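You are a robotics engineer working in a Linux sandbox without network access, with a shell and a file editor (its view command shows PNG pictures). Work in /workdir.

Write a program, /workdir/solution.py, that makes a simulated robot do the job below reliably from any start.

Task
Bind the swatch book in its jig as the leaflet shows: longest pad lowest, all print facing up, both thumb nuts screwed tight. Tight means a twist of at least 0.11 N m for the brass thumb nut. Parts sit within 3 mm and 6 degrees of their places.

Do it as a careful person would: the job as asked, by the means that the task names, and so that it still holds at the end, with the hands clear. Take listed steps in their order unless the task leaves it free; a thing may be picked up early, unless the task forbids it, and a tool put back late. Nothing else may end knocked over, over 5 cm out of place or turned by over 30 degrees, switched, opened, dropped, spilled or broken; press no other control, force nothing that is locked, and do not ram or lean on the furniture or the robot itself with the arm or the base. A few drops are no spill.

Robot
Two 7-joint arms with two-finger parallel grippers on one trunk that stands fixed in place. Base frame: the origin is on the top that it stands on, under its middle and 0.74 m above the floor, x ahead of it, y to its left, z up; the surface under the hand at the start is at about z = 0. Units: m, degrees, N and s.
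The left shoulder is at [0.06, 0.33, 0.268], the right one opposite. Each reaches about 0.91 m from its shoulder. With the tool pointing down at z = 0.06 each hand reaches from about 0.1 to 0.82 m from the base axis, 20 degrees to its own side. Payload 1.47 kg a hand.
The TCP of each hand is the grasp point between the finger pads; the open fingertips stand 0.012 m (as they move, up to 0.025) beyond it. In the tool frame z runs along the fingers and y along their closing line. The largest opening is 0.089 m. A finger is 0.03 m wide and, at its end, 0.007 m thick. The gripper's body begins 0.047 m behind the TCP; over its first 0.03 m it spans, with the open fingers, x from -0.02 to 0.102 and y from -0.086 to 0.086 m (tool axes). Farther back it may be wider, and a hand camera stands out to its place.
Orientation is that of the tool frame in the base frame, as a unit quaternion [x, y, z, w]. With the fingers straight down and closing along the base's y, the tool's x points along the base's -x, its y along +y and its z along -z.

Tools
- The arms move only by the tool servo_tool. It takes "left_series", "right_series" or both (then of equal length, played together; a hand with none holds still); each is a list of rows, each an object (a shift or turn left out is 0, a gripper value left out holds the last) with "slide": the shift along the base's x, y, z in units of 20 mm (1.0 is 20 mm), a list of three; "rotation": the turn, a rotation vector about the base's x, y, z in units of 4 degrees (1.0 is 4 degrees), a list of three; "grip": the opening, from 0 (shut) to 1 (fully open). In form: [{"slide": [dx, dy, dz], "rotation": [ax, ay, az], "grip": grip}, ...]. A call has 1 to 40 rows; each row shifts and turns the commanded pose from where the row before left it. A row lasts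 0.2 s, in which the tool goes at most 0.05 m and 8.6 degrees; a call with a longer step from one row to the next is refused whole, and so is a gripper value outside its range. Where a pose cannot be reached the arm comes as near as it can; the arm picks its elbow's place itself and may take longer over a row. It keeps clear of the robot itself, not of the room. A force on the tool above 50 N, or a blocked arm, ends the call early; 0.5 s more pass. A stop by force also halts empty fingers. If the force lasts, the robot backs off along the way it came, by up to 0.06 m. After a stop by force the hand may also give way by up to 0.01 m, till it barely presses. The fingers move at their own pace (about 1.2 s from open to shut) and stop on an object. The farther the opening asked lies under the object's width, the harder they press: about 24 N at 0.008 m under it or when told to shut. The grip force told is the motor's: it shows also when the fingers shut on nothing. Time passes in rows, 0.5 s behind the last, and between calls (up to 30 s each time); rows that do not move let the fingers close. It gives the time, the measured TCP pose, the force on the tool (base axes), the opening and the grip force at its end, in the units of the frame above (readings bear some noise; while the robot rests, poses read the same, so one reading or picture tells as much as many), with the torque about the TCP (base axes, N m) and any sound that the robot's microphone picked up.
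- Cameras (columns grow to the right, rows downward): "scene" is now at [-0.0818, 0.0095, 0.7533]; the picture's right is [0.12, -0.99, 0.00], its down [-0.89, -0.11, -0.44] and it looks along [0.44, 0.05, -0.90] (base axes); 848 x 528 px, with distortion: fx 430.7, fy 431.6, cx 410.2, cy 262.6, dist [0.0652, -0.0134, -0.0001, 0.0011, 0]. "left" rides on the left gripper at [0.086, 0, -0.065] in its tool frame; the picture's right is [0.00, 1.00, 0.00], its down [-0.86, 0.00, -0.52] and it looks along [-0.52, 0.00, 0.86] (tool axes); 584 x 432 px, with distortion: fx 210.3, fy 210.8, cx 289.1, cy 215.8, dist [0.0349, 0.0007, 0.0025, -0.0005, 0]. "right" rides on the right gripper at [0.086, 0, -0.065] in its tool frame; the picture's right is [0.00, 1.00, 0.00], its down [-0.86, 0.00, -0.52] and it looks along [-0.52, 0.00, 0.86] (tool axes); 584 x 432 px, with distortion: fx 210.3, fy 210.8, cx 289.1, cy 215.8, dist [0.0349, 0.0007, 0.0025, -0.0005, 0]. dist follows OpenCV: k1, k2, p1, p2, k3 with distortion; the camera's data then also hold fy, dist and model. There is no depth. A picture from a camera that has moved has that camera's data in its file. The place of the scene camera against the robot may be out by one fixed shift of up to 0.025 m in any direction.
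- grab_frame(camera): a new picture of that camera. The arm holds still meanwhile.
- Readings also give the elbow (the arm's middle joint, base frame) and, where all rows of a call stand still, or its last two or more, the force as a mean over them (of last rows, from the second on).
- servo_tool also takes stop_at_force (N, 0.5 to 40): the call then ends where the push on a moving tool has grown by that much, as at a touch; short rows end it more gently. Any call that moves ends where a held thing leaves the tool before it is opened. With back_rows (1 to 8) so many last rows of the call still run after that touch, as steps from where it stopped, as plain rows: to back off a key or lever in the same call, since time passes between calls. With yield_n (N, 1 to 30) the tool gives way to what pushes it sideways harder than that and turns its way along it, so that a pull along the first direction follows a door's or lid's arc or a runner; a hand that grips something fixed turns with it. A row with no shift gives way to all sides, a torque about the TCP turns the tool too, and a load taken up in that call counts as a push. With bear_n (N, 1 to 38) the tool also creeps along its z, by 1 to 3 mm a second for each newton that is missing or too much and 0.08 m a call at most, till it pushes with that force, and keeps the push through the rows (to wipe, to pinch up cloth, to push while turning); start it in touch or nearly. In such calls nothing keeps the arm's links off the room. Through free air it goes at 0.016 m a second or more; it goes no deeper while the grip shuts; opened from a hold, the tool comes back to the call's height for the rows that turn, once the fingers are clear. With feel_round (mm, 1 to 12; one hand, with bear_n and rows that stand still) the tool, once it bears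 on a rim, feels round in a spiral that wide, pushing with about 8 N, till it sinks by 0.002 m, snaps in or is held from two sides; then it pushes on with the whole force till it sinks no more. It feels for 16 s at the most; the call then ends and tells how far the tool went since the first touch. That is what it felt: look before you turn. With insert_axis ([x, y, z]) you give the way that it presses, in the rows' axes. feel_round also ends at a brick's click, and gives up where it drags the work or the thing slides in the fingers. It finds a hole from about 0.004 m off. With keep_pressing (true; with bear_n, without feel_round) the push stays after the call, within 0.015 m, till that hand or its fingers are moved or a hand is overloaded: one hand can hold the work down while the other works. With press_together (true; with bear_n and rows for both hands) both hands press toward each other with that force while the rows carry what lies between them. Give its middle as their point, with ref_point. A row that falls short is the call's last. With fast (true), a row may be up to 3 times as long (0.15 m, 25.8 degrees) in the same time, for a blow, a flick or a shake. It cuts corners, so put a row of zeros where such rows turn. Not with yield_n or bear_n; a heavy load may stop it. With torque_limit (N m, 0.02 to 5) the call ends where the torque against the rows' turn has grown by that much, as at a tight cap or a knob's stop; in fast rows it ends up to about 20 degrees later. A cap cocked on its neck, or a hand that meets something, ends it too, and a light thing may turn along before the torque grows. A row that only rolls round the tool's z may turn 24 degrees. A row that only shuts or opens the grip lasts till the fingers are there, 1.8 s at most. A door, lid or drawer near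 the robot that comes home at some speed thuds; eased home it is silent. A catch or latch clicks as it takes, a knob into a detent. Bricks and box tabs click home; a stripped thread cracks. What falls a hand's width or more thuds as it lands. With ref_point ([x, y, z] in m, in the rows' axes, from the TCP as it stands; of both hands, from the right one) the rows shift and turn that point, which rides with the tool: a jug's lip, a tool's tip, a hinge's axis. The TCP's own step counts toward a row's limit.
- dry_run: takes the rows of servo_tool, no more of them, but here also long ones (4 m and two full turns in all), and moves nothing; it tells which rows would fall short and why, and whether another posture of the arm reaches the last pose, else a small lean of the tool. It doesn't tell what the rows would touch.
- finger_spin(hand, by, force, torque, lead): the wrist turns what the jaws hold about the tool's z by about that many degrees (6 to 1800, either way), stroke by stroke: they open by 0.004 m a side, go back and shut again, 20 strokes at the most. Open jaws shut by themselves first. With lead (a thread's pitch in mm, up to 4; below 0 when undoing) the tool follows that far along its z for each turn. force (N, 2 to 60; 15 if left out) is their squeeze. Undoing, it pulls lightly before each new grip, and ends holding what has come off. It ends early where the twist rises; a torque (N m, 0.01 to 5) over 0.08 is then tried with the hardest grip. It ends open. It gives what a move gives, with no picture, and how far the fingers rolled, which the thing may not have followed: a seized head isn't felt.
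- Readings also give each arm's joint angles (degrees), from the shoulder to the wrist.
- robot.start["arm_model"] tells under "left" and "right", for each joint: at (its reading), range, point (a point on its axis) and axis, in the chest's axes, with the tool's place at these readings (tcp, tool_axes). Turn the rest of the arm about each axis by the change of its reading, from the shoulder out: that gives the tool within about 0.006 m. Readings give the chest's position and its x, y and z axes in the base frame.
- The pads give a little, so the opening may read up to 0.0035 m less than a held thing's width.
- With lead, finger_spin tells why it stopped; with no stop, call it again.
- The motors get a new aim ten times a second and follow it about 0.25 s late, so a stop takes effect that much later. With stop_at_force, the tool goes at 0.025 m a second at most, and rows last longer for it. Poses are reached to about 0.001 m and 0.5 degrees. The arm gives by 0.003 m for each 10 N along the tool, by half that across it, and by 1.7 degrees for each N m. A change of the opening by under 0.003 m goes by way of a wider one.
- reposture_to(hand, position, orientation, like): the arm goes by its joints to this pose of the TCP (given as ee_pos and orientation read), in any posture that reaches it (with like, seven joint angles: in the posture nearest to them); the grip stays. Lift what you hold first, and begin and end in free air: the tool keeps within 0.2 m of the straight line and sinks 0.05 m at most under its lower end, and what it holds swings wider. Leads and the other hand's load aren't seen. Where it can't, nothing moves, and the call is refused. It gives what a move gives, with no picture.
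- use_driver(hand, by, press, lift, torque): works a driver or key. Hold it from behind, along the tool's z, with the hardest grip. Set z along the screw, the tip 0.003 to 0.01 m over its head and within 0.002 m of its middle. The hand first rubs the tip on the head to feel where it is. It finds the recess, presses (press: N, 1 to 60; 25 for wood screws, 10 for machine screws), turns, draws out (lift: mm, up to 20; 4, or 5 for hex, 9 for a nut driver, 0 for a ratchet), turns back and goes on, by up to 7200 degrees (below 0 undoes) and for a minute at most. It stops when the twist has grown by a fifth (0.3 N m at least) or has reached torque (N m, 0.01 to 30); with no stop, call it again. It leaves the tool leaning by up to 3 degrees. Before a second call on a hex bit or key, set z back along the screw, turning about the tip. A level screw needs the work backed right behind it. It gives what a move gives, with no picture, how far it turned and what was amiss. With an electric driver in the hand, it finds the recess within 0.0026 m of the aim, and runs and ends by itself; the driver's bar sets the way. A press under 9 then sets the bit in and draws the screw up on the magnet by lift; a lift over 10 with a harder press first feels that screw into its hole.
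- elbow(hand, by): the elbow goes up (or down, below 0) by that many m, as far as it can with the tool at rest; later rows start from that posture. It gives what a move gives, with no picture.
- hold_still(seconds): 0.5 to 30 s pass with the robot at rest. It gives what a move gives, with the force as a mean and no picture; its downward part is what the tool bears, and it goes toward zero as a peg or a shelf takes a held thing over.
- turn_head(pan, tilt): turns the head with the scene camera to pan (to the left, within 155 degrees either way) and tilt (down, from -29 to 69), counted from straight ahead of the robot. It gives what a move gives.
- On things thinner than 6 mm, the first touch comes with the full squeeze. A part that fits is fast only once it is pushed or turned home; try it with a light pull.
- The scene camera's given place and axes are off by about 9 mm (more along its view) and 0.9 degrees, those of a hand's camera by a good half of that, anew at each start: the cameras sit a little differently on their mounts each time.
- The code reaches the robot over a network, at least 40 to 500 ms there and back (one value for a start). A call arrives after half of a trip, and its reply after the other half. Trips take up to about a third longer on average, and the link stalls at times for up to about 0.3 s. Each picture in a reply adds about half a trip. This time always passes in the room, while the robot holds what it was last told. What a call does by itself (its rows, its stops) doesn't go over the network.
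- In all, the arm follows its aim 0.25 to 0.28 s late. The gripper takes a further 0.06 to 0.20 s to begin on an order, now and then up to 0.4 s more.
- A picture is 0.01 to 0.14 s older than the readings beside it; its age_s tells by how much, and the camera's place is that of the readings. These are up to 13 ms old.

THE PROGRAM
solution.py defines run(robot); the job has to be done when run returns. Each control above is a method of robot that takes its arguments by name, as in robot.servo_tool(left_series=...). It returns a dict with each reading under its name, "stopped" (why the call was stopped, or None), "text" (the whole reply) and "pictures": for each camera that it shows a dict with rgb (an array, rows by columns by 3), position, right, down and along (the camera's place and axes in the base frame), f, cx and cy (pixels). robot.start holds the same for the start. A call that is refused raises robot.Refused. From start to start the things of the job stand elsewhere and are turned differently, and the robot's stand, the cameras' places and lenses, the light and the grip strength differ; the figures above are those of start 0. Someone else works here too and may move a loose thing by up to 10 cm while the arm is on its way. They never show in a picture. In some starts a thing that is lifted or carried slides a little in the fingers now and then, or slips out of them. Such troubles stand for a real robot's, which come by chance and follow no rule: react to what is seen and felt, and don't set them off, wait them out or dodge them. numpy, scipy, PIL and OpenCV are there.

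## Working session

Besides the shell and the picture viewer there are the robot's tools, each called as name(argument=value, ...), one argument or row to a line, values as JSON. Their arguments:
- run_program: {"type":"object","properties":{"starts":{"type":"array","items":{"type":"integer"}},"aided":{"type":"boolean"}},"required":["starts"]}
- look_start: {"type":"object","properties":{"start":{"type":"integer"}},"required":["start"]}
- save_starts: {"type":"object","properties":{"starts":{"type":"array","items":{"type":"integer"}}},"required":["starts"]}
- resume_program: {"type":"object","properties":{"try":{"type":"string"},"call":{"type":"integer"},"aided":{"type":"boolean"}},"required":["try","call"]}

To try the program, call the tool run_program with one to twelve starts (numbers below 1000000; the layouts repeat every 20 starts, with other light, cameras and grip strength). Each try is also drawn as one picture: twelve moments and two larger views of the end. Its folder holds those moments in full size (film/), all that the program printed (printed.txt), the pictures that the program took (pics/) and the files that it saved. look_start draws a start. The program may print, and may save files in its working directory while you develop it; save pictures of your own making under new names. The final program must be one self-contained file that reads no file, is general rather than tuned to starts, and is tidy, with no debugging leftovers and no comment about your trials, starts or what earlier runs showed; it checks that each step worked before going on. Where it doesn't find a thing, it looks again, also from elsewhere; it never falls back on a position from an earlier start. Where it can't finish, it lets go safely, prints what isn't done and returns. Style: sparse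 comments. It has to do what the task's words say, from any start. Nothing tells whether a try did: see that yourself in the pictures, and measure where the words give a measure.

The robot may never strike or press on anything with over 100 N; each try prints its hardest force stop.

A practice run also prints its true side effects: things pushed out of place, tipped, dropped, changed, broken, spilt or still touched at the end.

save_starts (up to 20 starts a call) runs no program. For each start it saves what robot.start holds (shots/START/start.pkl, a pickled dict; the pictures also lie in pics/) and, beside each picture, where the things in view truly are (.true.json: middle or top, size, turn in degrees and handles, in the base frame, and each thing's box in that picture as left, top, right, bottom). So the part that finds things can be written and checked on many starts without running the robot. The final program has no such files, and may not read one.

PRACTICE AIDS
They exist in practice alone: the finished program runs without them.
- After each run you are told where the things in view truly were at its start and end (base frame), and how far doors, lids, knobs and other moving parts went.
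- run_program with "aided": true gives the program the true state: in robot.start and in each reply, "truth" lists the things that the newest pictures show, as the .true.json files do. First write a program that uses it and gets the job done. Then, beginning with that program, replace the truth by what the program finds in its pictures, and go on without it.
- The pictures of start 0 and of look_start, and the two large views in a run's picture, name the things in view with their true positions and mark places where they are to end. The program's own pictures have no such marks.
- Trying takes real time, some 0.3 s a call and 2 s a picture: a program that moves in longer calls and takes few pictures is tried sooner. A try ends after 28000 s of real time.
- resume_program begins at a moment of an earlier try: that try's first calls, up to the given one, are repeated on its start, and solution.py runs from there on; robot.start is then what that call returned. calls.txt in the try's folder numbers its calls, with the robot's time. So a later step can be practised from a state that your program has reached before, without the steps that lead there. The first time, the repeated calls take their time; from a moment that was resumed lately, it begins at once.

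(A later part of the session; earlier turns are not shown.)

```bash
cd /workdir; sed -n 1,470p src/3_job.py
```

```text
class Setback(Exception):
    """A step did not work."""


class Lost(Setback):
    """A thing is nowhere to be seen."""


LOOK_HEIGHT, LOOK_LIMIT = 0.13, 0.50
NEAREST = 0.22  # closer to its base, an arm may run out of elbow travel on its way down
FINE = [10, 6, 4, 2.5, 2, 1.5]
PITCH, THREAD_LENGTH = 0.8, 4.6  # mm
SNUG, TIGHT = 0.14, 0.18  # N m
# The jig's parts in the back cover's frame: from x, to x, half width, height.
TABS, BOARD, FENCE = (-0.239, 0.06, 0.014, 0.005), (-0.215, 0.037, 0.049, 0.008), (-0.207, 0.03, 0.041, BACK_COVER_TOP)
BITE, GIVE = 0.006, 0.0025  # how far the fingertips go below a plate's top, and may press on what is under it
TAPER = 0.16  # how much thicker a finger gets, for its length
CLOSING = (WIDTH, 0.066, 0.073)  # openings that the fingers pass as they close on a plate


def lying(plate, xy, yaw, z):
    return level(*xy, z, yaw) @ pose(-middle_of(plate))


def along(yaw, wanted):
    """The direction of a line that is nearer to the wanted one."""
    return wanted + wrap(2 * (yaw - wanted)) / 2


def turned(T, point, turn=(0, 0, 0), shift=(0, 0, 0)):
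    """A pose turned about one of its own points, and shifted, in its own axes."""
    return T @ pose(np.add(point, shift), turn) @ pose(-np.asarray(point))


def fit_plate(views, plate, start, slack, reaches=FINE, fingers=np.inf):
    """The head's upper edge can pass for its lower one, so a fit that misses the holes is tried again further ahead."""
    edges_of = lambda view, T, reach: plate_edges(view, T, plate, reach, fingers=fingers)
    fits = [fit(views, edges_of, start, slack, reaches)]
    if fits[0].support.get('side', 0) > 0.6 > fits[0].support.get('holes', 1):
        ahead = [fits[0].pose @ pose((share * plate.thickness, 0, 0)) for share in (0.45, 0.8)]
        fits += [fit(views, edges_of, T, slack, FINE[3:]) for T in [start] + ahead]
    return max(fits, key=full_merit)


def fit_upright(views, edges_of, start, slack=0.003, rise=1e-5, reaches=FINE[1:]):
    return fit(views, edges_of, start, [slack, slack, rise, 0.01, 0.01, 0.01], reaches)


def merit(found, marks='holes'):
    side, head, tail = (found.support.get(group, 0) for group in ('side', 'head', 'tail'))
    return max(side, (side + head + tail) / 3) + found.support.get(marks, 0)


def full_merit(found):
    return merit(found) + 0.5 * found.support.get('head', 0)


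def best_of(fits, score, enough):
    """The first fit that scores enough, else the best one."""
    best = None
    for found in fits:
        best = found if best is None or score(found) > score(best) else best
        if score(best) >= enough:
            break
    return best


def grasp_of(T, x):
    """The tool's pose for gripping across a plate at x, with the camera towards its holes."""
    spot = T @ pose((x, 0, 0))
    if tilt_of(T) < 3:
        spot = level(*spot[:3, 3], yaw_of(T))
    return spot @ pose((0, 0, finger_length(WIDTH) - BITE)) @ FLIP


def clutter(view, points, plate=None):
    """For each point, how much it shows something other than bare table or that plate."""
    pixels = view.project(points).reshape(-1, *points.shape[-2:-1], 2)
    other = 1 - sample(view.likeness(plate), pixels) if plate else 1
    seen = view.shows(pixels) & (sample(view.clear, pixels) > 0)
    return np.where(seen, ramp(sample(view.hsv[1], pixels), 0.14, 0.26) * other, 0.5)


def grid(x, y, step=0.004):
    """Points that fill a rectangle in the plane z = 0."""
    spans = [np.linspace(low, high, round((high - low) / step) + 1) for low, high in (x, y)]
    return np.array([[*point, 0] for point in product(*spans)])


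SHUT_TIPS = grid((-0.017, 0.017), (-0.009, 0.009))


def face_of(plate, margin=0.0):
    half = WIDTH / 2 + margin
    return grid((HOLE_INSET - plate.length - margin, HOLE_INSET + margin), (-half, half), 0.003)


def beside(T, near, far):
    """Points just over the table where the fingers come down, from near to far beside the tool."""
    spots = product((-1, 1), np.linspace(-0.02, 0.02, 9), np.linspace(near, far, 5))
    return apply(level(*T[:2, 3], 0.006, yaw_of(T)), [[x, side * y, 0] for side, x, y in spots])


Slide = namedtuple('Slide', 'spot shift by_edge')


def alike(a, b):
    same_way = abs(wrap(bearing(a.shift) - bearing(b.shift))) < 25
    return same_way and a.by_edge == b.by_edge and abs(a.spot[2, 3] - b.spot[2, 3]) < 0.005


def stands(nut):
    return nut[2, 2] > 0.95 and nut[2, 3] < NUT_HEIGHT / 2 + 0.0045


def can_tip(held):
    """Whether raising the camera's side of the hand turns the nut in it towards upright and leaves it low."""
    return bool(held[0, 2] + held[2, 2] > 0.7 and held[0, 3] < -0.004)


class Job:
    def __init__(self, robot):
        self.robot = robot
        self.arms = [Arm(robot, 'left'), Arm(robot, 'right')]
        self.views, self.lookouts = [], 0
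        self.jigs, self.hints, self.balked, self.slides = {}, {}, [], []
        self.bound, self.fastened, self.tight = [], set(), set()
        self.screwers = {}
        self.carried = None

    @property
    def stack(self):
        return sum(plate.thickness for plate in self.bound)

    @property
    def jig(self):
        return next(iter(self.jigs.values()))

    @property
    def post_tips(self):
        return apply(self.jig, [[0, side * HOLE_SIDE, POST_LENGTH] for side in (-1, 1)])

    # Getting about and finding things

    def go(self, arm, target, **options):
        for other in self.arms:
            if other is not arm:
                other.park()
        if arm.parked or abs(arm.joints[2]) > 35:
            azimuth = np.clip(bearing(target[:2, 3] - arm.base), -45, 45)
            arm.unfold(azimuth, 0.33, 0.24, np.clip(arm.roll(target), -160, 160))
        return arm.travel(target, **options)

    def hands_for(self, xy, yaw):
        return sorted(self.arms, key=lambda arm: arm.effort(upright(xy, 0, yaw)))

    def look_at(self, arm, xy, yaw, z=LOOK_HEIGHT, grip=OPEN):
        self.go(arm, upright(clear_of_robot([min(xy[0], LOOK_LIMIT), xy[1]]), z, yaw), grip=grip)
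        return arm.look()

    def look_around(self):
        """New pictures of the table by the head and both hands, each time from another place."""
        x, y, yaw = [(0.33, 0.29, 90), (0.30, 0.10, 90), (0.30, 0.52, 90), (0.36, 0.20, 10)][self.lookouts % 4]
        self.lookouts += 1
        for arm in self.arms:
            arm.park()
        self.views = [View(self.robot.grab_frame(camera='scene')['pictures']['scene'])]
        for arm in self.arms:
            self.views.append(self.look_at(arm, (x, y * arm.sign), yaw, 0.30, WIDE))

    def search(self, name, sight, examine):
        """Examines the sightings of a thing, the best first, and looks around anew till one is confirmed."""
        for lap in range(5):
            if lap or not self.views:
                self.look_around()
            sightings = sorted((s for view in self.views for s in sight(view)), key=lambda s: -s.score)
            if name in self.hints:
                sightings.insert(0, self.hints.pop(name))
            tried = []
            for seen in sightings:
                if len(tried) < 4 and 0.03 < seen.xy[0] < 0.66 and all(distance(seen.xy, xy) > 0.04 for xy in tried):
                    tried.append(seen.xy)
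                    log(name, 'lap', lap, round(seen.score, 2), np.round(seen.xy, 3), round(seen.yaw))  #D
                    found = examine(seen)
                    if found:
                        return found
        raise Lost(f'the {name} was not found')

    def attempt(self, step, *arguments, tries=9):
        for remaining in reversed(range(tries)):
            try:
                return step(*arguments)
            except (Setback, self.robot.Refused) as trouble:
                print(f'Setback: {trouble}')
                log(f'SETBACK {trouble}')  #D
                self.let_go()
                if not remaining or isinstance(trouble, Lost):
                    raise Setback(str(trouble))

    def let_go(self):
        """Puts what a hand still carries back where it came from, and lifts the hands clear."""
        if self.carried:
            (arm, grasp, opening), self.carried = self.carried, None
            if arm.gap > 0.008:
                arm.travel(backed(grasp, 0.04))
                arm.move(grasp, step=0.003, stop_at_force=4)
            arm.grip(opening)
        for arm in self.arms:
            if arm.aim[2, 3] < TRAVEL_HEIGHT - 0.01:
                arm.rise()

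    def check_hold(self, arm, name, width):
        if arm.gap < width - 0.005:
            (_, _, opening), self.carried = self.carried, None
            self.hints[name] = Sighting(1, arm.pose[:2, 3], yaw_of(arm.pose))
            arm.grip(opening)
            raise Setback(f'the {name} slipped out of the fingers')

    # The jig

    def find_jig(self):
        sight = lambda view: sight_plates(view, BACK_COVER, BACK_COVER_TOP)
        [jig] = self.search('back cover', sight, self.examine_jig)
        for arm in reversed(self.arms):
            guesses = [turned(jig, middle_of(BACK_COVER), (0, 0, turn)) for turn in (0, 180, 3, 183)]
            if not any(self.calibrate(arm, guess) for guess in guesses):
                raise Setback(f'the {arm.side} camera could not measure the posts')
            jig = self.jigs[arm]

    def jigs_in(self, view, xy):
        """The back cover near a place, either way round."""
        fits = [fit([view], jig_edges, lying(BACK_COVER, seen.xy, seen.yaw + turn, BACK_COVER_TOP),
                    [0.008, 0.008, 1e-4, 0.05, 0.05, 3], FINE[:4])
                for seen in sight_plates(view, BACK_COVER, BACK_COVER_TOP)[:2] if distance(seen.xy, xy) < 0.06
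                for turn in (0, 180)]
        for found in fits: show('  jig?', found)  #D
        return [found for found in fits if found.support.get('side', 0) > 0.5]

    def examine_jig(self, seen):
        fits = self.jigs_in(self.look_at(self.arms[1], seen.xy, along(seen.yaw, 90), 0.15), seen.xy)
        fits = [found for found in fits if found.support.get('posts', 0) > 0.1]
        return fits and [max(fits, key=lambda found: found.support['posts']).pose]

    def calibrate(self, arm, jig):
        """Measures the posts and how the hand's camera sits on its mount, from five places; tells whether it could."""
        views = []
        for back, z, turn in ((0.07, 0.15, 0), (0.04, 0.12, -80), (-0.01, 0.09, 0), (0.04, 0.085, 0), (0.08, 0.085, 0)):
            yaw = yaw_of(jig) + turn
            views.append(self.look_at(arm, jig[:2, 3] - back * heading(yaw), yaw, z))
            if len(views) == 1:
                poses = [found.pose for found in self.jigs_in(views[0], apply(jig, middle_of(BACK_COVER)))]
                jig = next((T for T in poses if distance(T[:, 3], jig[:, 3]) < 0.06), jig)
        found = fit(views, jig_edges, jig, [0.008, 0.008, 1e-4, 0.05, 0.05, 3], [20, 14] + FINE, calibrate=True)
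        show('jig ' + arm.side, found); log('  mount', np.round(found.mount[:3, 3] * 1e3, 2), np.round(turn_of(found.mount), 2))  #D
        if min(found.support.get(group, 0) for group in ('side', 'head', 'posts')) > 0.55:
            arm.mount, self.jigs[arm] = found.mount, found.pose
        return arm in self.jigs

    def track_posts(self, arm, view):
        """The book has some play in the jig."""
        found = fit_upright([view], both_posts_edges, self.jigs[arm], 0.001, reaches=FINE[2:])
        log('  posts', np.round((inv(self.jigs[arm]) @ found.pose)[:2, 3] * 1e3, 2), brief(found))  #D
        if found.support.get('posts', 0) > 0.75:
            shift = pose((inv(self.jigs[arm]) @ found.pose)[:3, 3] * [1, 1, 0])
            self.jigs = {hand: jig @ shift for hand, jig in self.jigs.items()}

    def off_jig(self, xy):
        """The shortest way from the jig's outline to a place, in the jig's axes."""
        x, y, _ = apply(inv(self.jig), [*xy[:2], 0])
        return np.array([x - np.clip(x, *BOARD[:2]), y - np.clip(y, -BOARD[2], BOARD[2])])

    def ground(self, points):
        """The height of the jig or the book under these points."""
        x, y, _ = apply(inv(self.jig), points).T
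        ground = np.zeros_like(x)
        for start, end, half, height in (TABS, BOARD, FENCE):
            ground[(x > start) & (x < end) & (abs(y) < half)] = height
        for plate in self.bound:
            over = (abs(x - middle_of(plate)[0]) < plate.length / 2 + 0.002) & (abs(y) < WIDTH / 2 + 0.002)
            ground[over] += plate.thickness
        for side in (-1, 1):
            radius, height = (0.01, self.stack + NUT_HEIGHT) if side in self.fastened else (0.0045, POST_LENGTH)
            ground[np.hypot(x, y - side * HOLE_SIDE) < radius] = BACK_COVER_TOP + height
        return ground

    def lack(self, points):
        """How much higher these points would have to be to clear the table, the jig and the book."""
        return (self.ground(points) - points[:, 2]).max()

    # Pads and cover

    def on_posts(self, plate, T):
        error = inv(self.jig) @ T
        below_tips = error[2, 3] - plate.thickness < POST_LENGTH - 0.003
        return below_tips and np.linalg.norm(error[:2, 3]) < 0.004 and abs(yaw_of(error)) < 5

    def find_plate(self, plate):
        sight = lambda view: sight_plates(view, plate, REST_TOP + plate.thickness)
        return self.search(plate.name, sight, lambda seen: self.examine_plate(plate, seen))

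    def plate_in(self, views, plate, xy):
        """The fit of a plate near a place; it may lie flat, or aslant on other things."""
        def starts():
            for view in views:
                for seen in [s for s in sight_plates(view, plate, top) if distance(s.xy, xy) < 0.2][:1]:
                    yield [lying(plate, seen.xy, seen.yaw + turn, top) for turn in (0, 180)]
                    yield poses_from_corners(view, plate, seen.outline)
            for seen in [s for s in sight_plates(views[0], plate, 0.03) if distance(s.xy, xy) < 0.2][:1]:
                flats = [lying(plate, seen.xy, seen.yaw + turn, 0.03) for turn in (0, 180)]
                for tilt in ((0, 0, 0), (25, 0, 0), (-25, 0, 0), (0, -15, 0), (0, 15, 0)):
                    yield [turned(flat, middle_of(plate), tilt) for flat in flats]

        top = REST_TOP + plate.thickness
        slack = [0.008, 0.008, 0.015, 10, 10, 3]
        score = lambda found: self.worth(plate, found)
        found = best_of((max((fit_plate(views, plate, start, slack, [14] + FINE) for start in group), key=score)
                         for group in starts() if group), score, 1.7)
        if found: show(f'  hover{len(views)}', found)  #D
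        return found and self.settle(views, plate, found)

    def leaning(self, plate, T, margin):
        """How a plate at that place would rest on the jig and the book, if its rim of that width does not bear."""
        middle, inner = middle_of(plate), face_of(plate, -margin)
        flat = lying(plate, apply(T, middle)[:2], yaw_of(T), plate.thickness)
        points = np.vstack([inner, corners_of(plate)]) - middle + [0, 0, 1]
        dx, dy, height = linprog([0, 0, 1], -points, -np.r_[self.ground(apply(flat, inner)), [0] * 4], bounds=(-1, 1)).x
        return turned(flat, middle, np.degrees(np.arctan([dy, -dx, 0])), (0, 0, height))

    def settle(self, views, plate, found):
        """Shadows bias a free fit, so one that rests on something is preferred where it is as good."""
        middle = apply(found.pose, middle_of(plate))
        starts = [lying(plate, middle[:2], yaw_of(found.pose), z + plate.thickness) for z in (0, REST_TOP)]
        fits = [fit_plate(views, plate, T, [0.003, 0.003, 1e-4, 0.1, 0.1, 2], FINE[1:]) for T in starts
                if tilt_of(found.pose) < 12 and abs(T[2, 3] - middle[2]) < 0.007
                and self.lack(apply(T, face_of(plate, -0.005))) < 0]
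        if merit(found) < 1.6 and self.ground(apply(found.pose, face_of(plate))).any():
            starts = [self.leaning(plate, found.pose, margin) for margin in (0.002, 0.008)]
            fits += [fit_plate(views, plate, T, [0.003, 0.003, 0.001, 2, 1, 2], FINE[1:]) for T in starts]
        for flat in fits: show('   flat', flat)  #D
        return max(fits + [found], key=lambda one: full_merit(one) - 0.1 * (one is found))

    def worth(self, plate, found):
        return merit(found, 'head' if self.on_posts(plate, found.pose) else 'holes') * (-0.004 < found.pose[2, 3] < 0.1)

    def examine_plate(self, plate, seen):
        """Measures a plate from above, and also from the side unless it plainly lies flat."""
        for z in (LOOK_HEIGHT, LOOK_HEIGHT, 0.17, 0.11):
            yaw = along(seen.yaw, yaw_of(self.jig))
            arm = self.hands_for(seen.xy, yaw)[0]
            view = self.look_at(arm, seen.xy, yaw, z)
            near = [s for s in sight_plates(view, plate, REST_TOP + plate.thickness) if distance(s.xy, seen.xy) < 0.2]
            if not near or near[0].xy[0] > 0.6:
                return None
            centred, seen = distance(near[0].xy, arm.pose[:, 3]) < 0.08, near[0]
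            found = self.plate_in([view], plate, seen.xy)
            if self.worth(plate, found) < 1.6 or tilt_of(found.pose) > 2:
                if not centred and distance(clear_of_robot(seen.xy), arm.pose[:, 3]) > 0.04 and seen.xy[0] < LOOK_LIMIT:
                    continue
                aside = 0.06 * heading(yaw - 90) * (1 if arm.pose[0, 3] < 0.4 else -1)
                found = self.plate_in([view, self.look_at(arm, arm.pose[:2, 3] + aside, yaw, z)], plate, seen.xy)
            if self.worth(plate, found) > 1.3:
                self.hints[plate.name] = Sighting(1, apply(found.pose, middle_of(plate))[:2], yaw_of(found.pose))
                return arm, found.pose, view

    def slide(self, arm, name, spot, shift, by_edge=False):
        """Slides a thing with shut fingertips on its top or behind its edge, leaning them close to the arm's base."""
        point, yaw = spot[:3, 3], yaw_of(spot)
        log('  push' if by_edge else '  slide', name, np.round(point, 3), np.round(shift, 3))  #D
        self.go(arm, upright(clear_of_robot(point), LOOK_HEIGHT, yaw), grip=SHUT)
        axis = np.array([*heading(yaw), 0]) * -np.sign(heading(yaw + 90) @ (point[:2] - arm.base))
        for lean in (0, 25, 35, 45):
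            touch = backed(pose(point, lean * axis) @ upright((0, 0), 0, yaw), finger_length(0))
            way = [raised(backed(touch, 0.05), 0.02), raised(touch, 0.04)]
            if arm.reaches(*way, touch, pose((*shift, 0)) @ touch):
                break
        else:
            raise Setback(f'the {name} is out of reach')
        arm.move(*way)
        if not by_edge:
            arm.move(raised(touch, -0.007), step=0.0025, stop_at_force=2.5)
            pressed = raised(arm.aim, -0.0012)
            arm.move(pressed, pose((*shift, 0)) @ pressed, step=0.003, **({} if lean else {'bear_n': 5}))
        elif arm.move(touch, step=0.004, stop_at_force=4):
            arm.move(pose((*shift, 0)) @ touch, step=0.003, stop_at_force=9)
        log('  dragged', lean, np.round(arm.pose[:3, 3] - touch[:3, 3], 3), arm.force)  #D
        arm.move(raised(backed(arm.aim, 0.02), 0.035))
        self.hints[name] = Sighting(1, point[:2] + shift, yaw)
        self.balked = []

    def draw_out(self, arm, plate, T, view, shift):
        """Slides a plate along the rails of its rest, or first a plate that is in its way."""
        middle, length = apply(T, middle_of(plate)), np.linalg.norm(shift)
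        for other in PLATES[len(self.bound):]:
            for seen in sight_plates(view, other, middle[2])[:other != plate]:
                ahead, aside = (seen.xy - middle[:2]) @ shift / length, (seen.xy - middle[:2]) @ T[:2, 0]
                lacking = length + WIDTH + 0.024 - ahead
                if seen.score > 0.4 and ahead > 0.03 and abs(aside) < 0.1 and lacking > 0.004:
                    arm, T, view = self.find_plate(other)
                    return self.draw_out(arm, other, T, view, shift / length * (lacking + 0.006))
        self.slide(arm, plate.name, T @ pose(middle_of(plate)), shift)

    def things(self, view, points, plate):
        """Which of these points lie on something other than the table, the jig and that plate."""
        return (clutter(view, points, plate).ravel() > 0.6) & (self.ground(points) == 0)

    def ways_out(self, plate, T, view):
        """Shifts of a plate with their costs, low where it ends on bare table, in reach and with room to grip it."""
        face, inner = apply(T, face_of(plate, 0.003)), apply(T, face_of(plate, -0.002))
        low = face[:, 2] - plate.thickness < REST_TOP - 0.003
        to_posts = (self.post_tips[:, None] - inner[inner[:, 2] < self.post_tips[0, 2] - 0.002]).reshape(-1, 3)[:, :2]
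        face[:, 2] = REST_TOP / 2
        middle = apply(T, middle_of(plate))
        room = beside(level(*middle, yaw_of(T)), 0.03, 0.05)
        for length, angle in product((0.025, 0.04, 0.06, 0.085, 0.11, 0.14, 0.18), range(0, 360, 10)):
            shift = np.array([*(length * heading(yaw_of(T) + angle)), 0])
            sweep = [face + share * shift for share in np.linspace(0, 1, 9)]
            over_jig = [np.mean(self.ground(points) > 0) for points in sweep]
            if max(over_jig) < over_jig[0] + 0.04:
                struck = np.mean([min(1, np.sum(self.things(view, points, plate) & low) / 4) for points in sweep[1:]])
                ahead, aside = (to_posts @ heading(yaw_of(T) + angle + turn) for turn in (0, 90))
                caught = np.any((ahead > 0) & (ahead < length) & (abs(aside) < 0.003))
                stuck = int(over_jig[-1] > 0 or self.ground(room + shift).any()) + 2 * caught
                remote = distance(middle + shift, clear_of_robot(middle + shift)) + max(0, middle[0] + shift[0] - 0.48)
                crowding = clutter(view, room + shift, plate).mean() + clutter(view, sweep[-1], plate).mean()
                yield length + (0.15 + 2 * length) * struck + 0.5 * stuck + 4 * remote + 0.4 * crowding, shift[:2]

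    def on_top(self, plate, T):
        """Where shut fingertips get a hold on a plate: in its middle, or as high up its slope as they have room."""
        face, middle = apply(T, face_of(plate)), apply(T, middle_of(plate))
        choices = [(np.inf, level(*middle, yaw_of(T)))]
        for point in face:
            spot = level(*point, yaw_of(T))
            spot[2, 3] = face[(abs(apply(inv(spot), face)[:, :2]) < [0.015, 0.007]).all(1), 2].max()
            if self.lack(apply(spot, SHUT_TIPS)) < -0.001:
                choices.append((0.06 * distance(point, middle) - spot[2, 3], spot))
        return min(choices, key=lambda choice: choice[0])[1]

    def behind(self, plate, T, view, shift):
        """Where shut fingertips get behind an edge of a plate so that it goes that way without turning, if anywhere."""
        skew = wrap(4 * (bearing(shift) - yaw_of(T))) / 4
        frame = level(*apply(T, middle_of(plate))[:2], 0, bearing(shift) - skew)
        x, y, z = apply(inv(frame) @ T, face_of(plate)).T
        line = x.min() * np.tan(np.radians(skew))
        start = (x - TAPER * z).min() - 0.011 - plate.thickness * np.sin(np.radians(tilt_of(T)))
        for aside in line + np.array([0, 0.006, -0.006, 0.012, -0.012]) if abs(skew) < 25 else ():
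            spot = level(*apply(frame, [start, aside, REST_TOP / 2]), along(yaw_of(frame) + 90, 45))
            lane = np.vstack([apply(spot, SHUT_TIPS) + [*(share * shift), 0] for share in np.linspace(0, 1, 12)])
            spot[2, 3] = max(self.ground(lane).max(), NUT_HEIGHT * (self.things(view, lane, plate).sum() > 3)) + 0.0008
            met = y[(abs(y - aside) < 0.015) & (x < x.min() + 0.005) & (z > spot[2, 3] + 0.002)]
            if len(met) and met.min() - 0.002 < line < met.max() + 0.002:
                return spot

    def push_out(self, arm, plate, T, view):
        """Slides a fallen plate into the open: best by an edge, and not again in a way that has not done it."""
        top, choices = self.on_top(plate, T), []
        dragging = 0.1 + 0.01 * tilt_of(T) + 0.12 * sum(not old.by_edge for old in self.slides)
        for cost, shift in self.ways_out(plate, T, view):
            edge = self.behind(plate, T, view, shift)
            choices.append((cost + dragging, Slide(top, shift, False)))
            if edge is not None:
                slanting = abs(wrap(2 * (bearing(shift) - yaw_of(edge) - 90))) / 2 * (edge[2, 3] > 0.002)
                cramped = distance(edge[:, 3], clear_of_robot(edge[:, 3]))
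                choices.append((cost + 0.006 * slanting + 2 * cramped, Slide(edge, shift, True)))
        if not choices:
            raise Setback(f'the {plate.name} is hemmed in')
        _, slide = min(choices, key=lambda choice: choice[0] + 0.2 * sum(alike(choice[1], old) for old in self.slides))
        log('  cost', round(_, 2))  #D
        self.slides.append(slide)
```

```bash
cd /workdir; sed -n 471,940p src/3_job.py
```

```text
        self.slide(arm, plate.name, *slide)
        self.hints[plate.name] = Sighting(1, apply(T, middle_of(plate))[:2] + slide.shift, yaw_of(T))

    def plate_grasps(self, plate, T, view):
        """The grasps that have room for the fingers, the one nearest to the plate's middle first."""
        T = raised(T, max(0, plate.thickness - apply(T, corners_of(plate))[:, 2].min()))
        nuts = [seen for seen in self.loose_nuts(view) if seen.score > 0.6]
        choices = []
        for offset in np.arange(-0.024, 0.061, 0.012):
            x = middle_of(plate)[0] + offset
            grasp = grasp_of(T, x)
            body = apply(grasp, [[0, side * 0.086, -0.04] for side in (-1, 1)])
            grasp = raised(grasp, max(0, self.lack(body) + 0.001, self.lack(fingertips(grasp, *CLOSING)) - GIVE))
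            tips = fingertips(grasp, *CLOSING)
            bite = -apply(inv(T), fingertips(grasp, WIDTH))[:, 2].mean()
            spare = np.clip(-self.lack(tips) - REST_TOP, 0, 0.004) * (tilt_of(T) > 8)
            low = grasp[2, 3] < finger_length(WIDTH) + 0.008
            crowding = low * clutter(view, beside(grasp, 0.033, 0.046), plate).mean()
            crowding += any(distance(tip, nut.xy) < 0.011 for tip, nut in product(tips, nuts))
            holds = bite > 0.0045 and bite - max(0, self.lack(tips)) > min(plate.thickness - 0.0007, 0.003)
            untried = all(distance(grasp[:, 3], other[:, 3]) > 0.02 for other in self.balked)
            if -0.088 < x < -0.026 and holds and untried:
                choices.append((abs(offset) + 10 * (BITE - bite) + 0.3 * crowding, backed(grasp, -spare)))
        return [grasp for _, grasp in sorted(choices, key=lambda choice: choice[0])]

    def grasp_for(self, arm, plate, T, view):
        grasps = self.plate_grasps(plate, T, view)[:3]
        return next((grasp for grasp in grasps if arm.reaches(*arm.route(backed(grasp, 0.035)), grasp)), None)

    def pick_plate(self, nearer, plate, T, view):
        """Grips a plate and gives the hand and the plate's pose in it, or nothing where it first had to be slid."""
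        arm, hover = nearer, None
        [farther] = [other for other in self.arms if other is not nearer]
        if tilt_of(T) > 15 and distance(T[:, 3], farther.base) < 0.65 and self.plate_grasps(plate, T, view):
            if self.grasp_for(nearer, plate, T, view) is None:
                arm = farther
                self.look_at(arm, apply(T, middle_of(plate)), yaw_of(T))
        for _ in range(4):
            grasp = self.grasp_for(arm, plate, T, view)
            if grasp is None:
                return self.free_plate(nearer, plate, T, view)
            if hover is not None and distance(backed(grasp, 0.035)[:, 3], hover[:, 3]) < 0.014:
                break
            hover = backed(grasp, 0.035)
            arm.travel(hover, grip=OPEN)
            views = [arm.look()]
            found = self.settle(views, plate, fit_plate(views, plate, T, [0.003, 0.003, 0.004, 3, 3, 2], [16] + FINE))
            show('  low', found)  #D
            if merit(found) < 1.15:
                raise Setback(f'the {plate.name} has moved')
            T = found.pose
        arm.move(backed(grasp, 0.03), backed(grasp, 0.018))
        arm.move(grasp, step=0.004, stop_at_force=5)
        if not arm.stopped and arm.pose[2, 3] > grasp[2, 3] + 0.0008:
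            arm.move(grasp, stop_at_force=5)
        gripped = arm.pose[2, 3] < grasp[2, 3] + 0.0025
        if not gripped and not arm.stopped and distance(grasp[:, 3], arm.base) < NEAREST:
            arm.move(backed(grasp, 0.035))
            return self.free_plate(arm, plate, T, view)
        for opening in (0.6, 0.5):
            if gripped:
                arm.grip(opening)
                gripped = abs(arm.gap - WIDTH) < 0.0035
        log('  grip', np.round((inv(grasp) @ arm.pose)[:3, 3] * 1e3, 1), arm.gap, arm.force)  #D
        if not gripped:
            self.balked.append(grasp)
            arm.grip(OPEN)
            arm.move(backed(grasp, 0.035))
            raise Setback(f'the {plate.name} was not gripped')
        self.carried, self.balked, self.slides = (arm, grasp, OPEN), [], []
        held = inv(arm.pose) @ T
        if tilt_of(T) > 3:
            top = max(corners_of(plate), key=lambda corner: apply(T, corner)[2])
            arm.move(level(*apply(T, top), yaw_of(T)) @ pose(-top) @ inv(held), step=0.01)
        return arm, held

    def free_plate(self, arm, plate, T, view):
        middle = apply(T, middle_of(plate))
        offset = middle[:2] - arm.base
        on_rest = tilt_of(T) < 8 and middle[2] - plate.thickness > REST_TOP - 0.005 and self.off_jig(middle).any()
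        if on_rest and np.linalg.norm(offset) < NEAREST + 0.01:
            outward = T[:2, 1] * np.sign(T[:2, 1] @ offset)
            needed = np.sqrt(NEAREST ** 2 - min(0.2, abs(T[:2, 0] @ offset)) ** 2) - outward @ offset
            self.draw_out(arm, plate, T, view, outward * np.clip(needed, 0.02, 0.1))
        else:
            self.push_out(arm, plate, T, view)

    def in_hand(self, arm, plate, held):
        """Measures how the plate sits in the fingers now."""
        view = arm.look()
        self.check_hold(arm, plate.name, WIDTH)
        between = inv(held)[:3, 3] * [1, 0, 0]
        starts = (turned(arm.pose @ held, between, (0, pitch, 0), (slide, 0, 0))
                  for slide, pitch in [(0, 0), (0.008, 0), (-0.008, 0), (0, 10), (0, -10), (0, 22), (0, -22)])
        slack = [0.006, 0.002, 0.006, 1.5, 6, 1]
        found = best_of((fit_plate([view], plate, T, slack, [24, 16] + FINE, between[0]) for T in starts), merit, 1.45)
        now = inv(arm.pose) @ found.pose
        log('  held', np.round((FLIP @ now @ pose(between))[:3, 3] * 1e3, 1), np.round(turn_of(FLIP @ now), 1), 'off', np.round((inv(self.jigs[arm]) @ found.pose)[:3, 3] * 1e3, 1), brief(found), arm.gap)  #D
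        if merit(found) < 1.15 or tilt_of(now) > 15:
            raise Setback(f'the {plate.name} sits badly in the fingers')
        return now

    def thread(self, arm, plate, held):
        """Carries a plate over the posts, lowers it down them and lets go."""
        at = lambda height: raised(self.jigs[arm], height + plate.thickness) @ inv(held)
        height = lambda: (inv(self.jigs[arm]) @ arm.pose @ held)[2, 3] - plate.thickness
        landing = self.stack + BITE - plate.thickness - 0.0005
        for _ in range(4):
            arm.move(*arm.route(at(POST_LENGTH + 0.03)))
            held = self.in_hand(arm, plate, held)
            if arm.stopped or not all(arm.move(at(POST_LENGTH + above)) for above in (0.014, 0.01)):
                continue
            held = self.in_hand(arm, plate, held)
            if not all(arm.move(at(POST_LENGTH + above)) for above in (0.006, 0.003)):
                self.check_hold(arm, plate.name, WIDTH)
                continue
            arm.move(at(landing), step=0.002, stop_at_force=3.5)
            for _ in range(3):
                log('  down to', round(height() * 1e3, 1), round((height() - self.stack) * 1e3, 1), arm.force)  #D
                self.check_hold(arm, plate.name, WIDTH)
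                if height() < landing + 0.0015:
                    break
                arm.move(*spiral(arm.aim, 0.001), at(landing), step=0.002, stop_at_force=5)
            slack = [1e-5, 0.002, 0.003, 1.5, 4, 1]
            found = fit_plate([arm.look()], plate, arm.pose @ held, slack, [16] + FINE, inv(held)[0, 3])
            self.check_hold(arm, plate.name, WIDTH)
            log('  lowered', np.round((inv(self.jigs[arm]) @ found.pose)[:3, 3] * 1e3, 1), brief(found))  #D
            if found.support.get('side', 0) > 0.55 and self.on_posts(plate, found.pose):
                log('  release at', round((height() - self.stack) * 1e3, 1), arm.force)  #D
                self.carried = None
                return arm.grip(OPEN)
        raise Setback(f'the {plate.name} did not go onto the posts')

    def bind(self, plate):
        for _ in range(12):
            arm, T, view = self.find_plate(plate)
            if self.on_posts(plate, T):
                break
            picked = self.pick_plate(arm, plate, T, view)
            if picked:
                arm, held = picked
                self.thread(arm, plate, held)
                break
        else:
            raise Setback(f'the {plate.name} could not be got at')
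        self.seat(arm, plate)
        self.bound.append(plate)

    def press_home(self, arm, place):
        """Works a plate down the posts with the fingertips; tells whether it is felt to lie on the stack."""
        touch = upright(apply(place, [-0.021, 0, 0]), place[2, 3] + finger_length(0), yaw_of(place))
        arm.move(raised(touch, TRAVEL_HEIGHT - touch[2, 3]), grip=SHUT)
        arm.grip(SHUT)
        for lap in range(4):
            wiggle, force = (spiral(arm.aim, 0.002), 12) if lap else ([], 5)
            arm.move(*wiggle, raised(touch, -0.003), step=0.003, stop_at_force=force)
            log('  pressed to', round((arm.pose[2, 3] - touch[2, 3]) * 1e3, 1), arm.force)  #D
            if arm.pose[2, 3] < touch[2, 3] + 0.0012:
                break
        home = arm.pose[2, 3] < touch[2, 3] + 0.0012
        arm.rise()
        return home

    def seat(self, arm, plate):
        """Checks that the plate lies flat and straight on the stack, and puts that right."""
        middle, felt = middle_of(plate), False
        self.hints[plate.name] = Sighting(1, apply(self.jig, middle)[:2], yaw_of(self.jig))
        for remaining in (3, 2, 1, 0):
            view = self.look_at(arm, apply(self.jigs[arm], middle), yaw_of(self.jigs[arm]), TRAVEL_HEIGHT)
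            self.track_posts(arm, view)
            place = raised(self.jigs[arm], self.stack + plate.thickness)
            found = fit_plate([view], plate, place, [0.003, 0.003, 0.006, 1.5, 3, 2], [16] + FINE)
            if merit(found, 'head') < 1.3:
                found = self.plate_in([view], plate, apply(place, middle)) or found
            log('  seat', np.round((inv(place) @ found.pose)[:3, 3] * 1e3, 1), np.round(turn_of(inv(place) @ found.pose), 1), brief(found))  #D
            if merit(found, 'head') < 1.1 or not self.on_posts(plate, found.pose):
                break
            error = inv(place) @ found.pose
            if not felt and (error[2, 3] > 0.0025 or plate == PLATES[-1]):
                felt = self.press_home(arm, place)
            elif abs(yaw_of(error)) * plate.length > 0.16 and remaining:
                self.square(arm, place, middle[0], 0.004)
            else:
                return
        raise Setback(f'the {plate.name} is not seated on the stack')

    def square(self, arm, top, x, depth):
        """Squeezes the sides of the stack, so deep under its top, to line the plates up."""
        grasp = top @ pose((x, 0, finger_length(WIDTH) - depth)) @ FLIP
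        self.go(arm, raised(grasp, depth + 0.008), grip=OPEN)
        if arm.move(grasp, step=0.004, stop_at_force=5):
            arm.grip(0.6)
            arm.grip(OPEN)
        arm.rise()

    def square_book(self):
        arm = next((arm for arm in self.arms if not arm.parked), self.arms[0])
        self.square(arm, raised(self.jigs[arm], self.stack), -0.05, self.stack - 0.001)

    # Thumb nuts

    def loose_nuts(self, view):
        belief = lambda xy: (1 - 0.5 * ramp(xy[0], 0.5, 0.6)) * (1 if self.off_jig(xy).any() else 0.6)
        return [seen._replace(score=seen.score * belief(seen.xy)) for seen in sight_nuts(view)
                if all(distance(ray_to(view, seen, tip[2])[0], tip) > 0.007 for tip in self.post_tips)]

    def nut_places(self, views):
        """Where the rays to brass patches meet at a height at which a nut can rest; a pictured nut is higher."""
        heights, places = np.arange(0, 0.065, 0.001), []
        sightings = [[ray_to(view, seen, heights) for seen in self.loose_nuts(view)] for view in views]
        for first, second in combinations(sightings, 2):
            for a, b in product(first, second):
                gaps = np.linalg.norm(a - b, axis=1)
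                place = (a + b)[gaps.argmin()] / 2
                resting = 0.001 < -self.lack(place[None]) < (0.012 if place[0] > 0.52 else 0.026)
                if gaps.min() < 0.004 and resting and all(distance(place, other) > 0.008 for other in places):
                    places.append(place)
        return places

    def examine_nut(self, seen):
        """Measures where a nut is and which way up."""
        arm = self.hands_for(seen.xy, 90)[0]
        views = [self.look_at(arm, seen.xy, 90, LOOK_HEIGHT, WIDE)]
        near = [s for s in self.loose_nuts(views[0]) if distance(s.xy, seen.xy) < 0.14]
        if not near:
            return None
        xy = max(near, key=lambda s: s.score - 3 * distance(s.xy, seen.xy)).xy
        views += [self.look_at(arm, xy + [0, ahead], 90, 0.09, WIDE) for ahead in (0.02, -0.07)]
        for place in sorted(self.nut_places(views[::-1]), key=lambda place: distance(place, xy))[:4]:
            found = fit_nut(views[1:], place)
            log('  nut?', np.round(place * 1e3), np.round(found.pose[:3, 3] * 1e3, 1), round(bearing(found.pose[:, 2])), round(tilt_of(found.pose)), brief(found))  #D
            T, view = found.pose, views[2]
            on_print = T[2, 3] > self.jig[2, 3] + self.stack + 0.003
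            if found.support.get('nut', 0) > (0.42 if on_print else 0.55) and self.lack(T[None, :3, 3]) < 0:
                if tilt_of(T) > 45:
                    yaw = along(bearing(T[:, 2]), bearing(T[:2, 3] - arm.base))
                    view = self.look_at(arm, T[:2, 3] + 0.02 * heading(yaw), yaw, 0.09, WIDE)
                T = top_up(view, T)
                self.hints['thumb nut'] = Sighting(1, T[:2, 3])
                return (level(*T[:2, 3], NUT_HEIGHT / 2, 0) if stands(T) else T), views[2]

    def nut_grasps(self, T, view):
        """Hands and poses for gripping a nut, the roomiest first; close to its base an arm has to lean."""
        on_table = self.off_jig(T[:, 3]).any()
        yaws = range(0, 360, 30) if tilt_of(T) < 45 else bearing(T[:, 2]) + np.arange(0, 360, 90)
        stances = [(0, offset) for offset in (0, 0.007, -0.007, 0.011, -0.011)] + [(12, 0), (24, 0)] * bool(on_table)
        choices = []
        for arm, yaw, (lean, offset) in product(self.arms, yaws, stances):
            lift = max(-0.0025 if T[2, 2] > 0.7 else -0.004, 0.015 * np.sin(np.radians(lean)) - 0.0055)
            tips = level(*T[:3, 3], yaw) @ pose((offset, 0, lift), (0, lean, 0))
            grasp = backed(tips @ FLIP, finger_length(NUT_WIDTH))
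            body = apply(backed(grasp, 0.04), grid((0.02, 0.10), (-0.04, 0.04), 0.01))
            fingers = fingertips(grasp, NUT_WIDTH, 0.034)
            if self.lack(np.vstack([body, fingers])) > -0.0005:
                continue
            crowding = 0.1 * sum(self.lack(fingers + [*(0.004 * heading(angle)), 0]) > 0 for angle in range(0, 360, 60))
            near, far = (clutter(view, beside(tips, *span)).mean() for span in ((0.018, 0.03), (0.03, 0.046)))
            crowding += on_table * (2 * near + far)
            camera, wrist = apply(grasp, [[0.1, 0, 0], [0, 0, -0.2]])
            cramped = 0.5 * (ramp(camera[0], 0.44, 0.62) + ramp(distance(camera, clear_of_robot(camera)), 0, 0.15))
            cramped += 1.5 * ramp(distance(wrist, arm.base), 0.225, 0.17) + ramp(distance(wrist, arm.base), 0.56, 0.7)
            cramped += 0.5 * ramp(abs(arm.roll(grasp)), 150, 175)
            tried = sum(abs(wrap(2 * (yaw - yaw_of(other)))) < 70 for other in self.balked)
            useful = offset == 0 if T[2, 2] > 0.7 else can_tip(inv(grasp) @ T)
            choices.append((arm.effort(grasp) + crowding + cramped + 0.008 * lean + 10 * abs(offset) + tried
                            + 0.7 * (on_table and not useful), arm, grasp))
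        choices.sort(key=lambda choice: choice[0])
        first = choices and choices[0][1]
        return [c[1:] for c in choices if c[1] is first][:10] + [c[1:] for c in choices if c[1] is not first][:6]

    def free_nut(self, T, view):
        """Draws a nut out of a corner in which the fingers have no room."""
        rim = apply(T, rings(NUT_PROFILE))[:, 2]
        lane = grid((0.011, 0.045), (-0.007, 0.007))

        def cost(yaw):
            points = apply(level(*T[:3, 3], yaw), lane)
            steps = self.ground(points) - rim.min()
            remote = distance(points[-1], clear_of_robot(points[-1])) + max(0, points[-1, 0] - 0.48)
            return clutter(view, points).mean() + 3 * np.mean((steps > 0.003) | (steps < -0.015)) + 10 * remote

        yaw = min(range(0, 360, 15), key=cost)
        spot = level(*(T[:2, 3] - 0.006 * heading(yaw)), rim.max(), along(yaw, 45))
        self.slide(self.hands_for(T[:2, 3], yaw_of(spot))[0], 'thumb nut', spot, 0.035 * heading(yaw))

    def pick_nut(self, T, view):
        """Grips a nut and gives the hand and the nut's pose in it, or nothing where it first had to be slid."""
        for arm, grasp in self.nut_grasps(T, view) if len(self.balked) < 2 else ():
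            if arm.parked:
                self.look_at(arm, T[:2, 3], yaw_of(grasp))
            if arm.reaches(*arm.route(backed(grasp, 0.08)), grasp):
                break
        else:
            return self.free_nut(T, view)
        log('  nut grasp', arm.side, round(yaw_of(grasp)), round(tilt_of(grasp)), np.round((inv(grasp) @ T)[0, 3] * 1e3), np.round((inv(grasp) @ T)[:3, 2], 1))  #D
        self.balked.append(grasp)
        arm.travel(backed(grasp, 0.08), grip=NARROW)
        for above in (0.025, 0.012, 0.0):
            if not arm.move(backed(grasp, above), step=0.005, stop_at_force=5) and arm.pose[2, 3] > grasp[2, 3] + 0.002:
                raise Setback('the hand met something at the thumb nut')
            if stands(T):
                found = fit_upright([arm.look()], nut_edges, T)
                show('  nut', found)  #D
                if found.support.get('nut', 0) > 0.45 and distance(found.pose[:, 3], T[:, 3]) < 0.005:
                    grasp, T = pose((*(found.pose - T)[:2, 3], 0)) @ grasp, found.pose
                elif above > 0.02:
                    raise Setback('the thumb nut has moved')
        held = inv(arm.pose) @ (level(*T[:3, 3], yaw_of(grasp)) if stands(T) else T)
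        held[1, 3] = 0
        arm.grip(SHUT)
        if not NUT_HEIGHT - 0.002 < arm.gap < NUT_WIDTH + 0.0025:
            arm.grip(NARROW)
            raise Setback('the thumb nut was not gripped')
        self.carried, self.balked = (arm, grasp, NARROW), []
        return arm, held

    def carrying_height(self, xy):
        return TRAVEL_HEIGHT - 0.045 * ramp(np.linalg.norm(self.off_jig(xy)), 0.03, 0.07)

    def set_down(self, arm, held, view):
        """Puts a nut on bare table; where the grasp allows it, the wrist tips it over by a quarter turn."""
        pitches = [pose(turn=(0, angle, 0)) for angle in np.linspace(0, 60 * can_tip(held), 3)]
        tool = arm.aim @ pitches[-1]
        lowest = min(fingertips(tool, NUT_WIDTH)[:, 2].min(), apply(tool @ held, rings(NUT_PROFILE))[:, 2].min())
        start = apply(tool @ held, [0, 0, 0])[:2]
        hand = np.array([[*(0.055 * heading(a)), -z] for z in np.linspace(0.06, 0.22, 5) for a in range(0, 360, 30)])
        choices = []
        for xy in map(np.array, product(np.arange(0.21, 0.46, 0.03), start[1] + np.arange(-0.18, 0.19, 0.03))):
            crowding = clutter(view, rings([(radius, 0.004) for radius in (0.01, 0.02, 0.03, 0.04)]) + [*xy, 0]).mean()
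            cramped = ramp(np.linalg.norm(self.off_jig(xy)), 0.06, 0.03) + ramp(distance(xy, arm.base), 0.3, 0.24)
            for turn in range(0, 360, 30):
                place = level(*xy, 0.001, turn) @ pose((*-start, -lowest)) @ tool
                wrist = apply(place, [0, 0, -0.25])
                struck = ((self.ground(apply(place, hand)) > 0) & (apply(place, hand)[:, 2] < 0.07)).any()
                awkward = ramp(abs(distance(wrist, arm.base) - 0.38), 0.13, 0.2)
                awkward += ramp(max(wrist[0], apply(place, [0.1, 0, 0])[0]), 0.46, 0.52)
                cost = distance(xy, start) + 3 * crowding + cramped + struck + awkward + 0.002 * abs(arm.roll(place))
                choices.append((cost, place))
        for _, place in sorted(choices, key=lambda choice: choice[0])[:20]:
            above = [raised(place @ inv(pitches[-1]) @ pitch, 0.03) for pitch in pitches]
            way = arm.route(above[0], self.carrying_height) + above[1:] + [raised(place, 0.012)]
            if arm.reaches(*way, place):
                break
        else:
            raise Setback('there is no place to turn the thumb nut over')
        log('  set down', np.round(place[:3, 3], 3), round(yaw_of(place)), round(tilt_of(place)), round(_, 2))  #D
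        if arm.move(*way, step=0.02):
            arm.move(place, step=0.003, stop_at_force=4)
        self.check_hold(arm, 'thumb nut', NUT_HEIGHT)
        log('  put', np.round((arm.pose - place)[:3, 3] * 1e3, 1), arm.joints)  #D
        self.carried = None
        self.hints['thumb nut'] = Sighting(1, apply(place @ held, [0, 0, 0])[:2])
        arm.grip(NARROW)
        arm.move(*above[::-1], raised(above[0], 0.03))

    def take_nut(self):
        """Takes up a nut, top up and in the middle of the fingers; one that has fallen is first stood on the table."""
        for _ in range(8):
            T, view = self.search('thumb nut', self.loose_nuts, self.examine_nut)
            picked = self.pick_nut(T, view)
            if not picked:
                continue
            arm, held = picked
            if stands(T) and abs(held[0, 3]) < 0.004:
                return arm, held
            self.set_down(arm, held, view)
        raise Setback('the thumb nut could not be stood up')

    def post(self, arm, side):
        return self.jigs[arm] @ pose((0, side * HOLE_SIDE, POST_LENGTH))

    def put_nut(self, side):
        """Sets a nut on the tip of its post."""
        arm, held = self.take_nut()
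        self.screwers[side] = arm
        held = held @ pose((0, 0, -NUT_HEIGHT / 2))
        at = lambda x, z: post @ pose((x, 0, z)) @ inv(held)
        for turn in (0, -50, 50, -90):
            post = self.post(arm, side) @ pose(turn=(0, 0, turn))
            if arm.reaches(*arm.route(at(-0.012, 0.02), self.carrying_height), at(0, 0)):
                break
        arm.move(*arm.route(at(-0.012, 0.02), self.carrying_height), step=0.02)
        view = arm.look()
        self.check_hold(arm, 'thumb nut', NUT_WIDTH)
        found = fit_upright([view], post_edges, post, 0.001, reaches=FINE[2:])
        log('  post', np.round((inv(post) @ found.pose)[:2, 3] * 1e3, 2), brief(found))  #D
        if found.support.get('posts', 0) > 0.6:
            post = found.pose
        for z in (0.01, 0.006, 0.003, -0.003):
            arm.move(at(0, z), step=0.01 if z > 0 else 0.001)
            self.check_hold(arm, 'thumb nut', NUT_WIDTH)
        # A nut that has caught must not be lifted again: it would take the book along.
        log('  nut depth', np.round((inv(post) @ arm.pose @ held)[:3, 3] * 1e3, 2), arm.force)  #D
        if (post - arm.pose @ held)[2, 3] < 0.0018 and not arm.feel_in():
            raise Setback('the thumb nut did not go onto its post')
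        log('  nut depth', np.round((inv(post) @ arm.pose @ held)[:3, 3] * 1e3, 2), arm.force)  #D
        self.carried = None
        self.hints['thumb nut'] = Sighting(1, post[:2, 3], 0)
        if tilt_of(arm.pose) > 3:
            arm.grip(NARROW)
            arm.move(backed(arm.aim, 0.03))

    def nut_gap(self, side):
        """How far a nut on that post stands above the front cover, if there is one."""
        arm = self.screwers[side]
        post = self.post(arm, side)
        view = self.look_at(arm, post[:2, 3], yaw_of(post), TRAVEL_HEIGHT, WIDE)
        seat = raised(post, self.stack - POST_LENGTH + NUT_HEIGHT / 2)
        found = best_of((fit_upright([view], nut_edges, raised(seat, gap), 0.0003, 0.004) for gap in (0, 0.004)),
                        lambda found: found.support.get('nut', 0), 0.8)
        log('  nut gap', np.round((inv(seat) @ found.pose)[:3, 3] * 1e3, 2), brief(found))  #D
        if found.support.get('nut', 0) > 0.55 and distance(found.pose[:, 3], post[:, 3]) < 0.003:
            return found.pose[2, 3] - seat[2, 3]

    def screw(self, side, torque, calls):
        """Turns a nut till the twist rises to the torque; gives the degrees that took, or nothing."""
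        arm, rolled = self.screwers[side], 0
        post = self.post(arm, side)
        lowest = self.jigs[arm][2, 3] + self.stack + finger_length(NUT_WIDTH) + 0.0045
        if distance(arm.aim[:, 3], post[:, 3]) > 0.005 or arm.aim[2, 3] > lowest + 0.015:
            self.go(arm, upright(post[:2, 3], lowest + 0.018, yaw_of(post)), grip=NARROW)
            arm.move(upright(post[:2, 3], lowest, yaw_of(post)), step=0.005, stop_at_force=5)
        for _ in range(calls):
            rolled += arm.spin(900, torque=torque, lead=PITCH)
            if arm.stopped:
                break
            arm.move(upright(post[:2, 3], max(lowest, arm.aim[2, 3]), yaw_of(arm.aim)))
        risen = 'rose' in (arm.stopped or '')
        arm.rise(grip=NARROW)
        return rolled if risen else None

    def fasten(self, side):
        if side not in self.screwers or self.nut_gap(side) is None:
            self.put_nut(side)
        rolled = self.screw(side, SNUG, 5)
        if rolled is None:
            raise Setback('the thumb nut did not take hold')
        if rolled < 0.75 * 360 * THREAD_LENGTH / PITCH:
            gap = self.nut_gap(side)
            if gap is None or gap > 0.003:
                raise Setback('the thumb nut is not screwed down')
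        self.hints.pop('thumb nut', None)
        self.fastened.add(side)

    def tighten(self, side):
        if self.screw(side, TIGHT, 1) is None and self.screw(side, SNUG, 1) is None:
            raise Setback('the thumb nut did not become tight')
        self.tight.add(side)

    def run(self):
        try:
            self.attempt(self.find_jig, tries=2)
            for plate in PLATES:
                self.attempt(self.bind, plate)
            self.attempt(self.square_book)
            for side in (-1, 1):
                self.attempt(self.fasten, side)
            for side in (1, -1):
                self.attempt(self.tighten, side, tries=2)
            print('The swatch book is bound and both thumb nuts are tight.')
        except Setback as trouble:
            missing = [f'placing the {plate.name}' for plate in PLATES[len(self.bound):]]
            missing += [f'tightening {2 - len(self.tight)} of the 2 thumb nuts']
            print(f'Stopped: {trouble}. Not done: {", ".join(missing)}.')
        for arm in self.arms:
            arm.park()


def run(robot):
    Job(robot).run()
```

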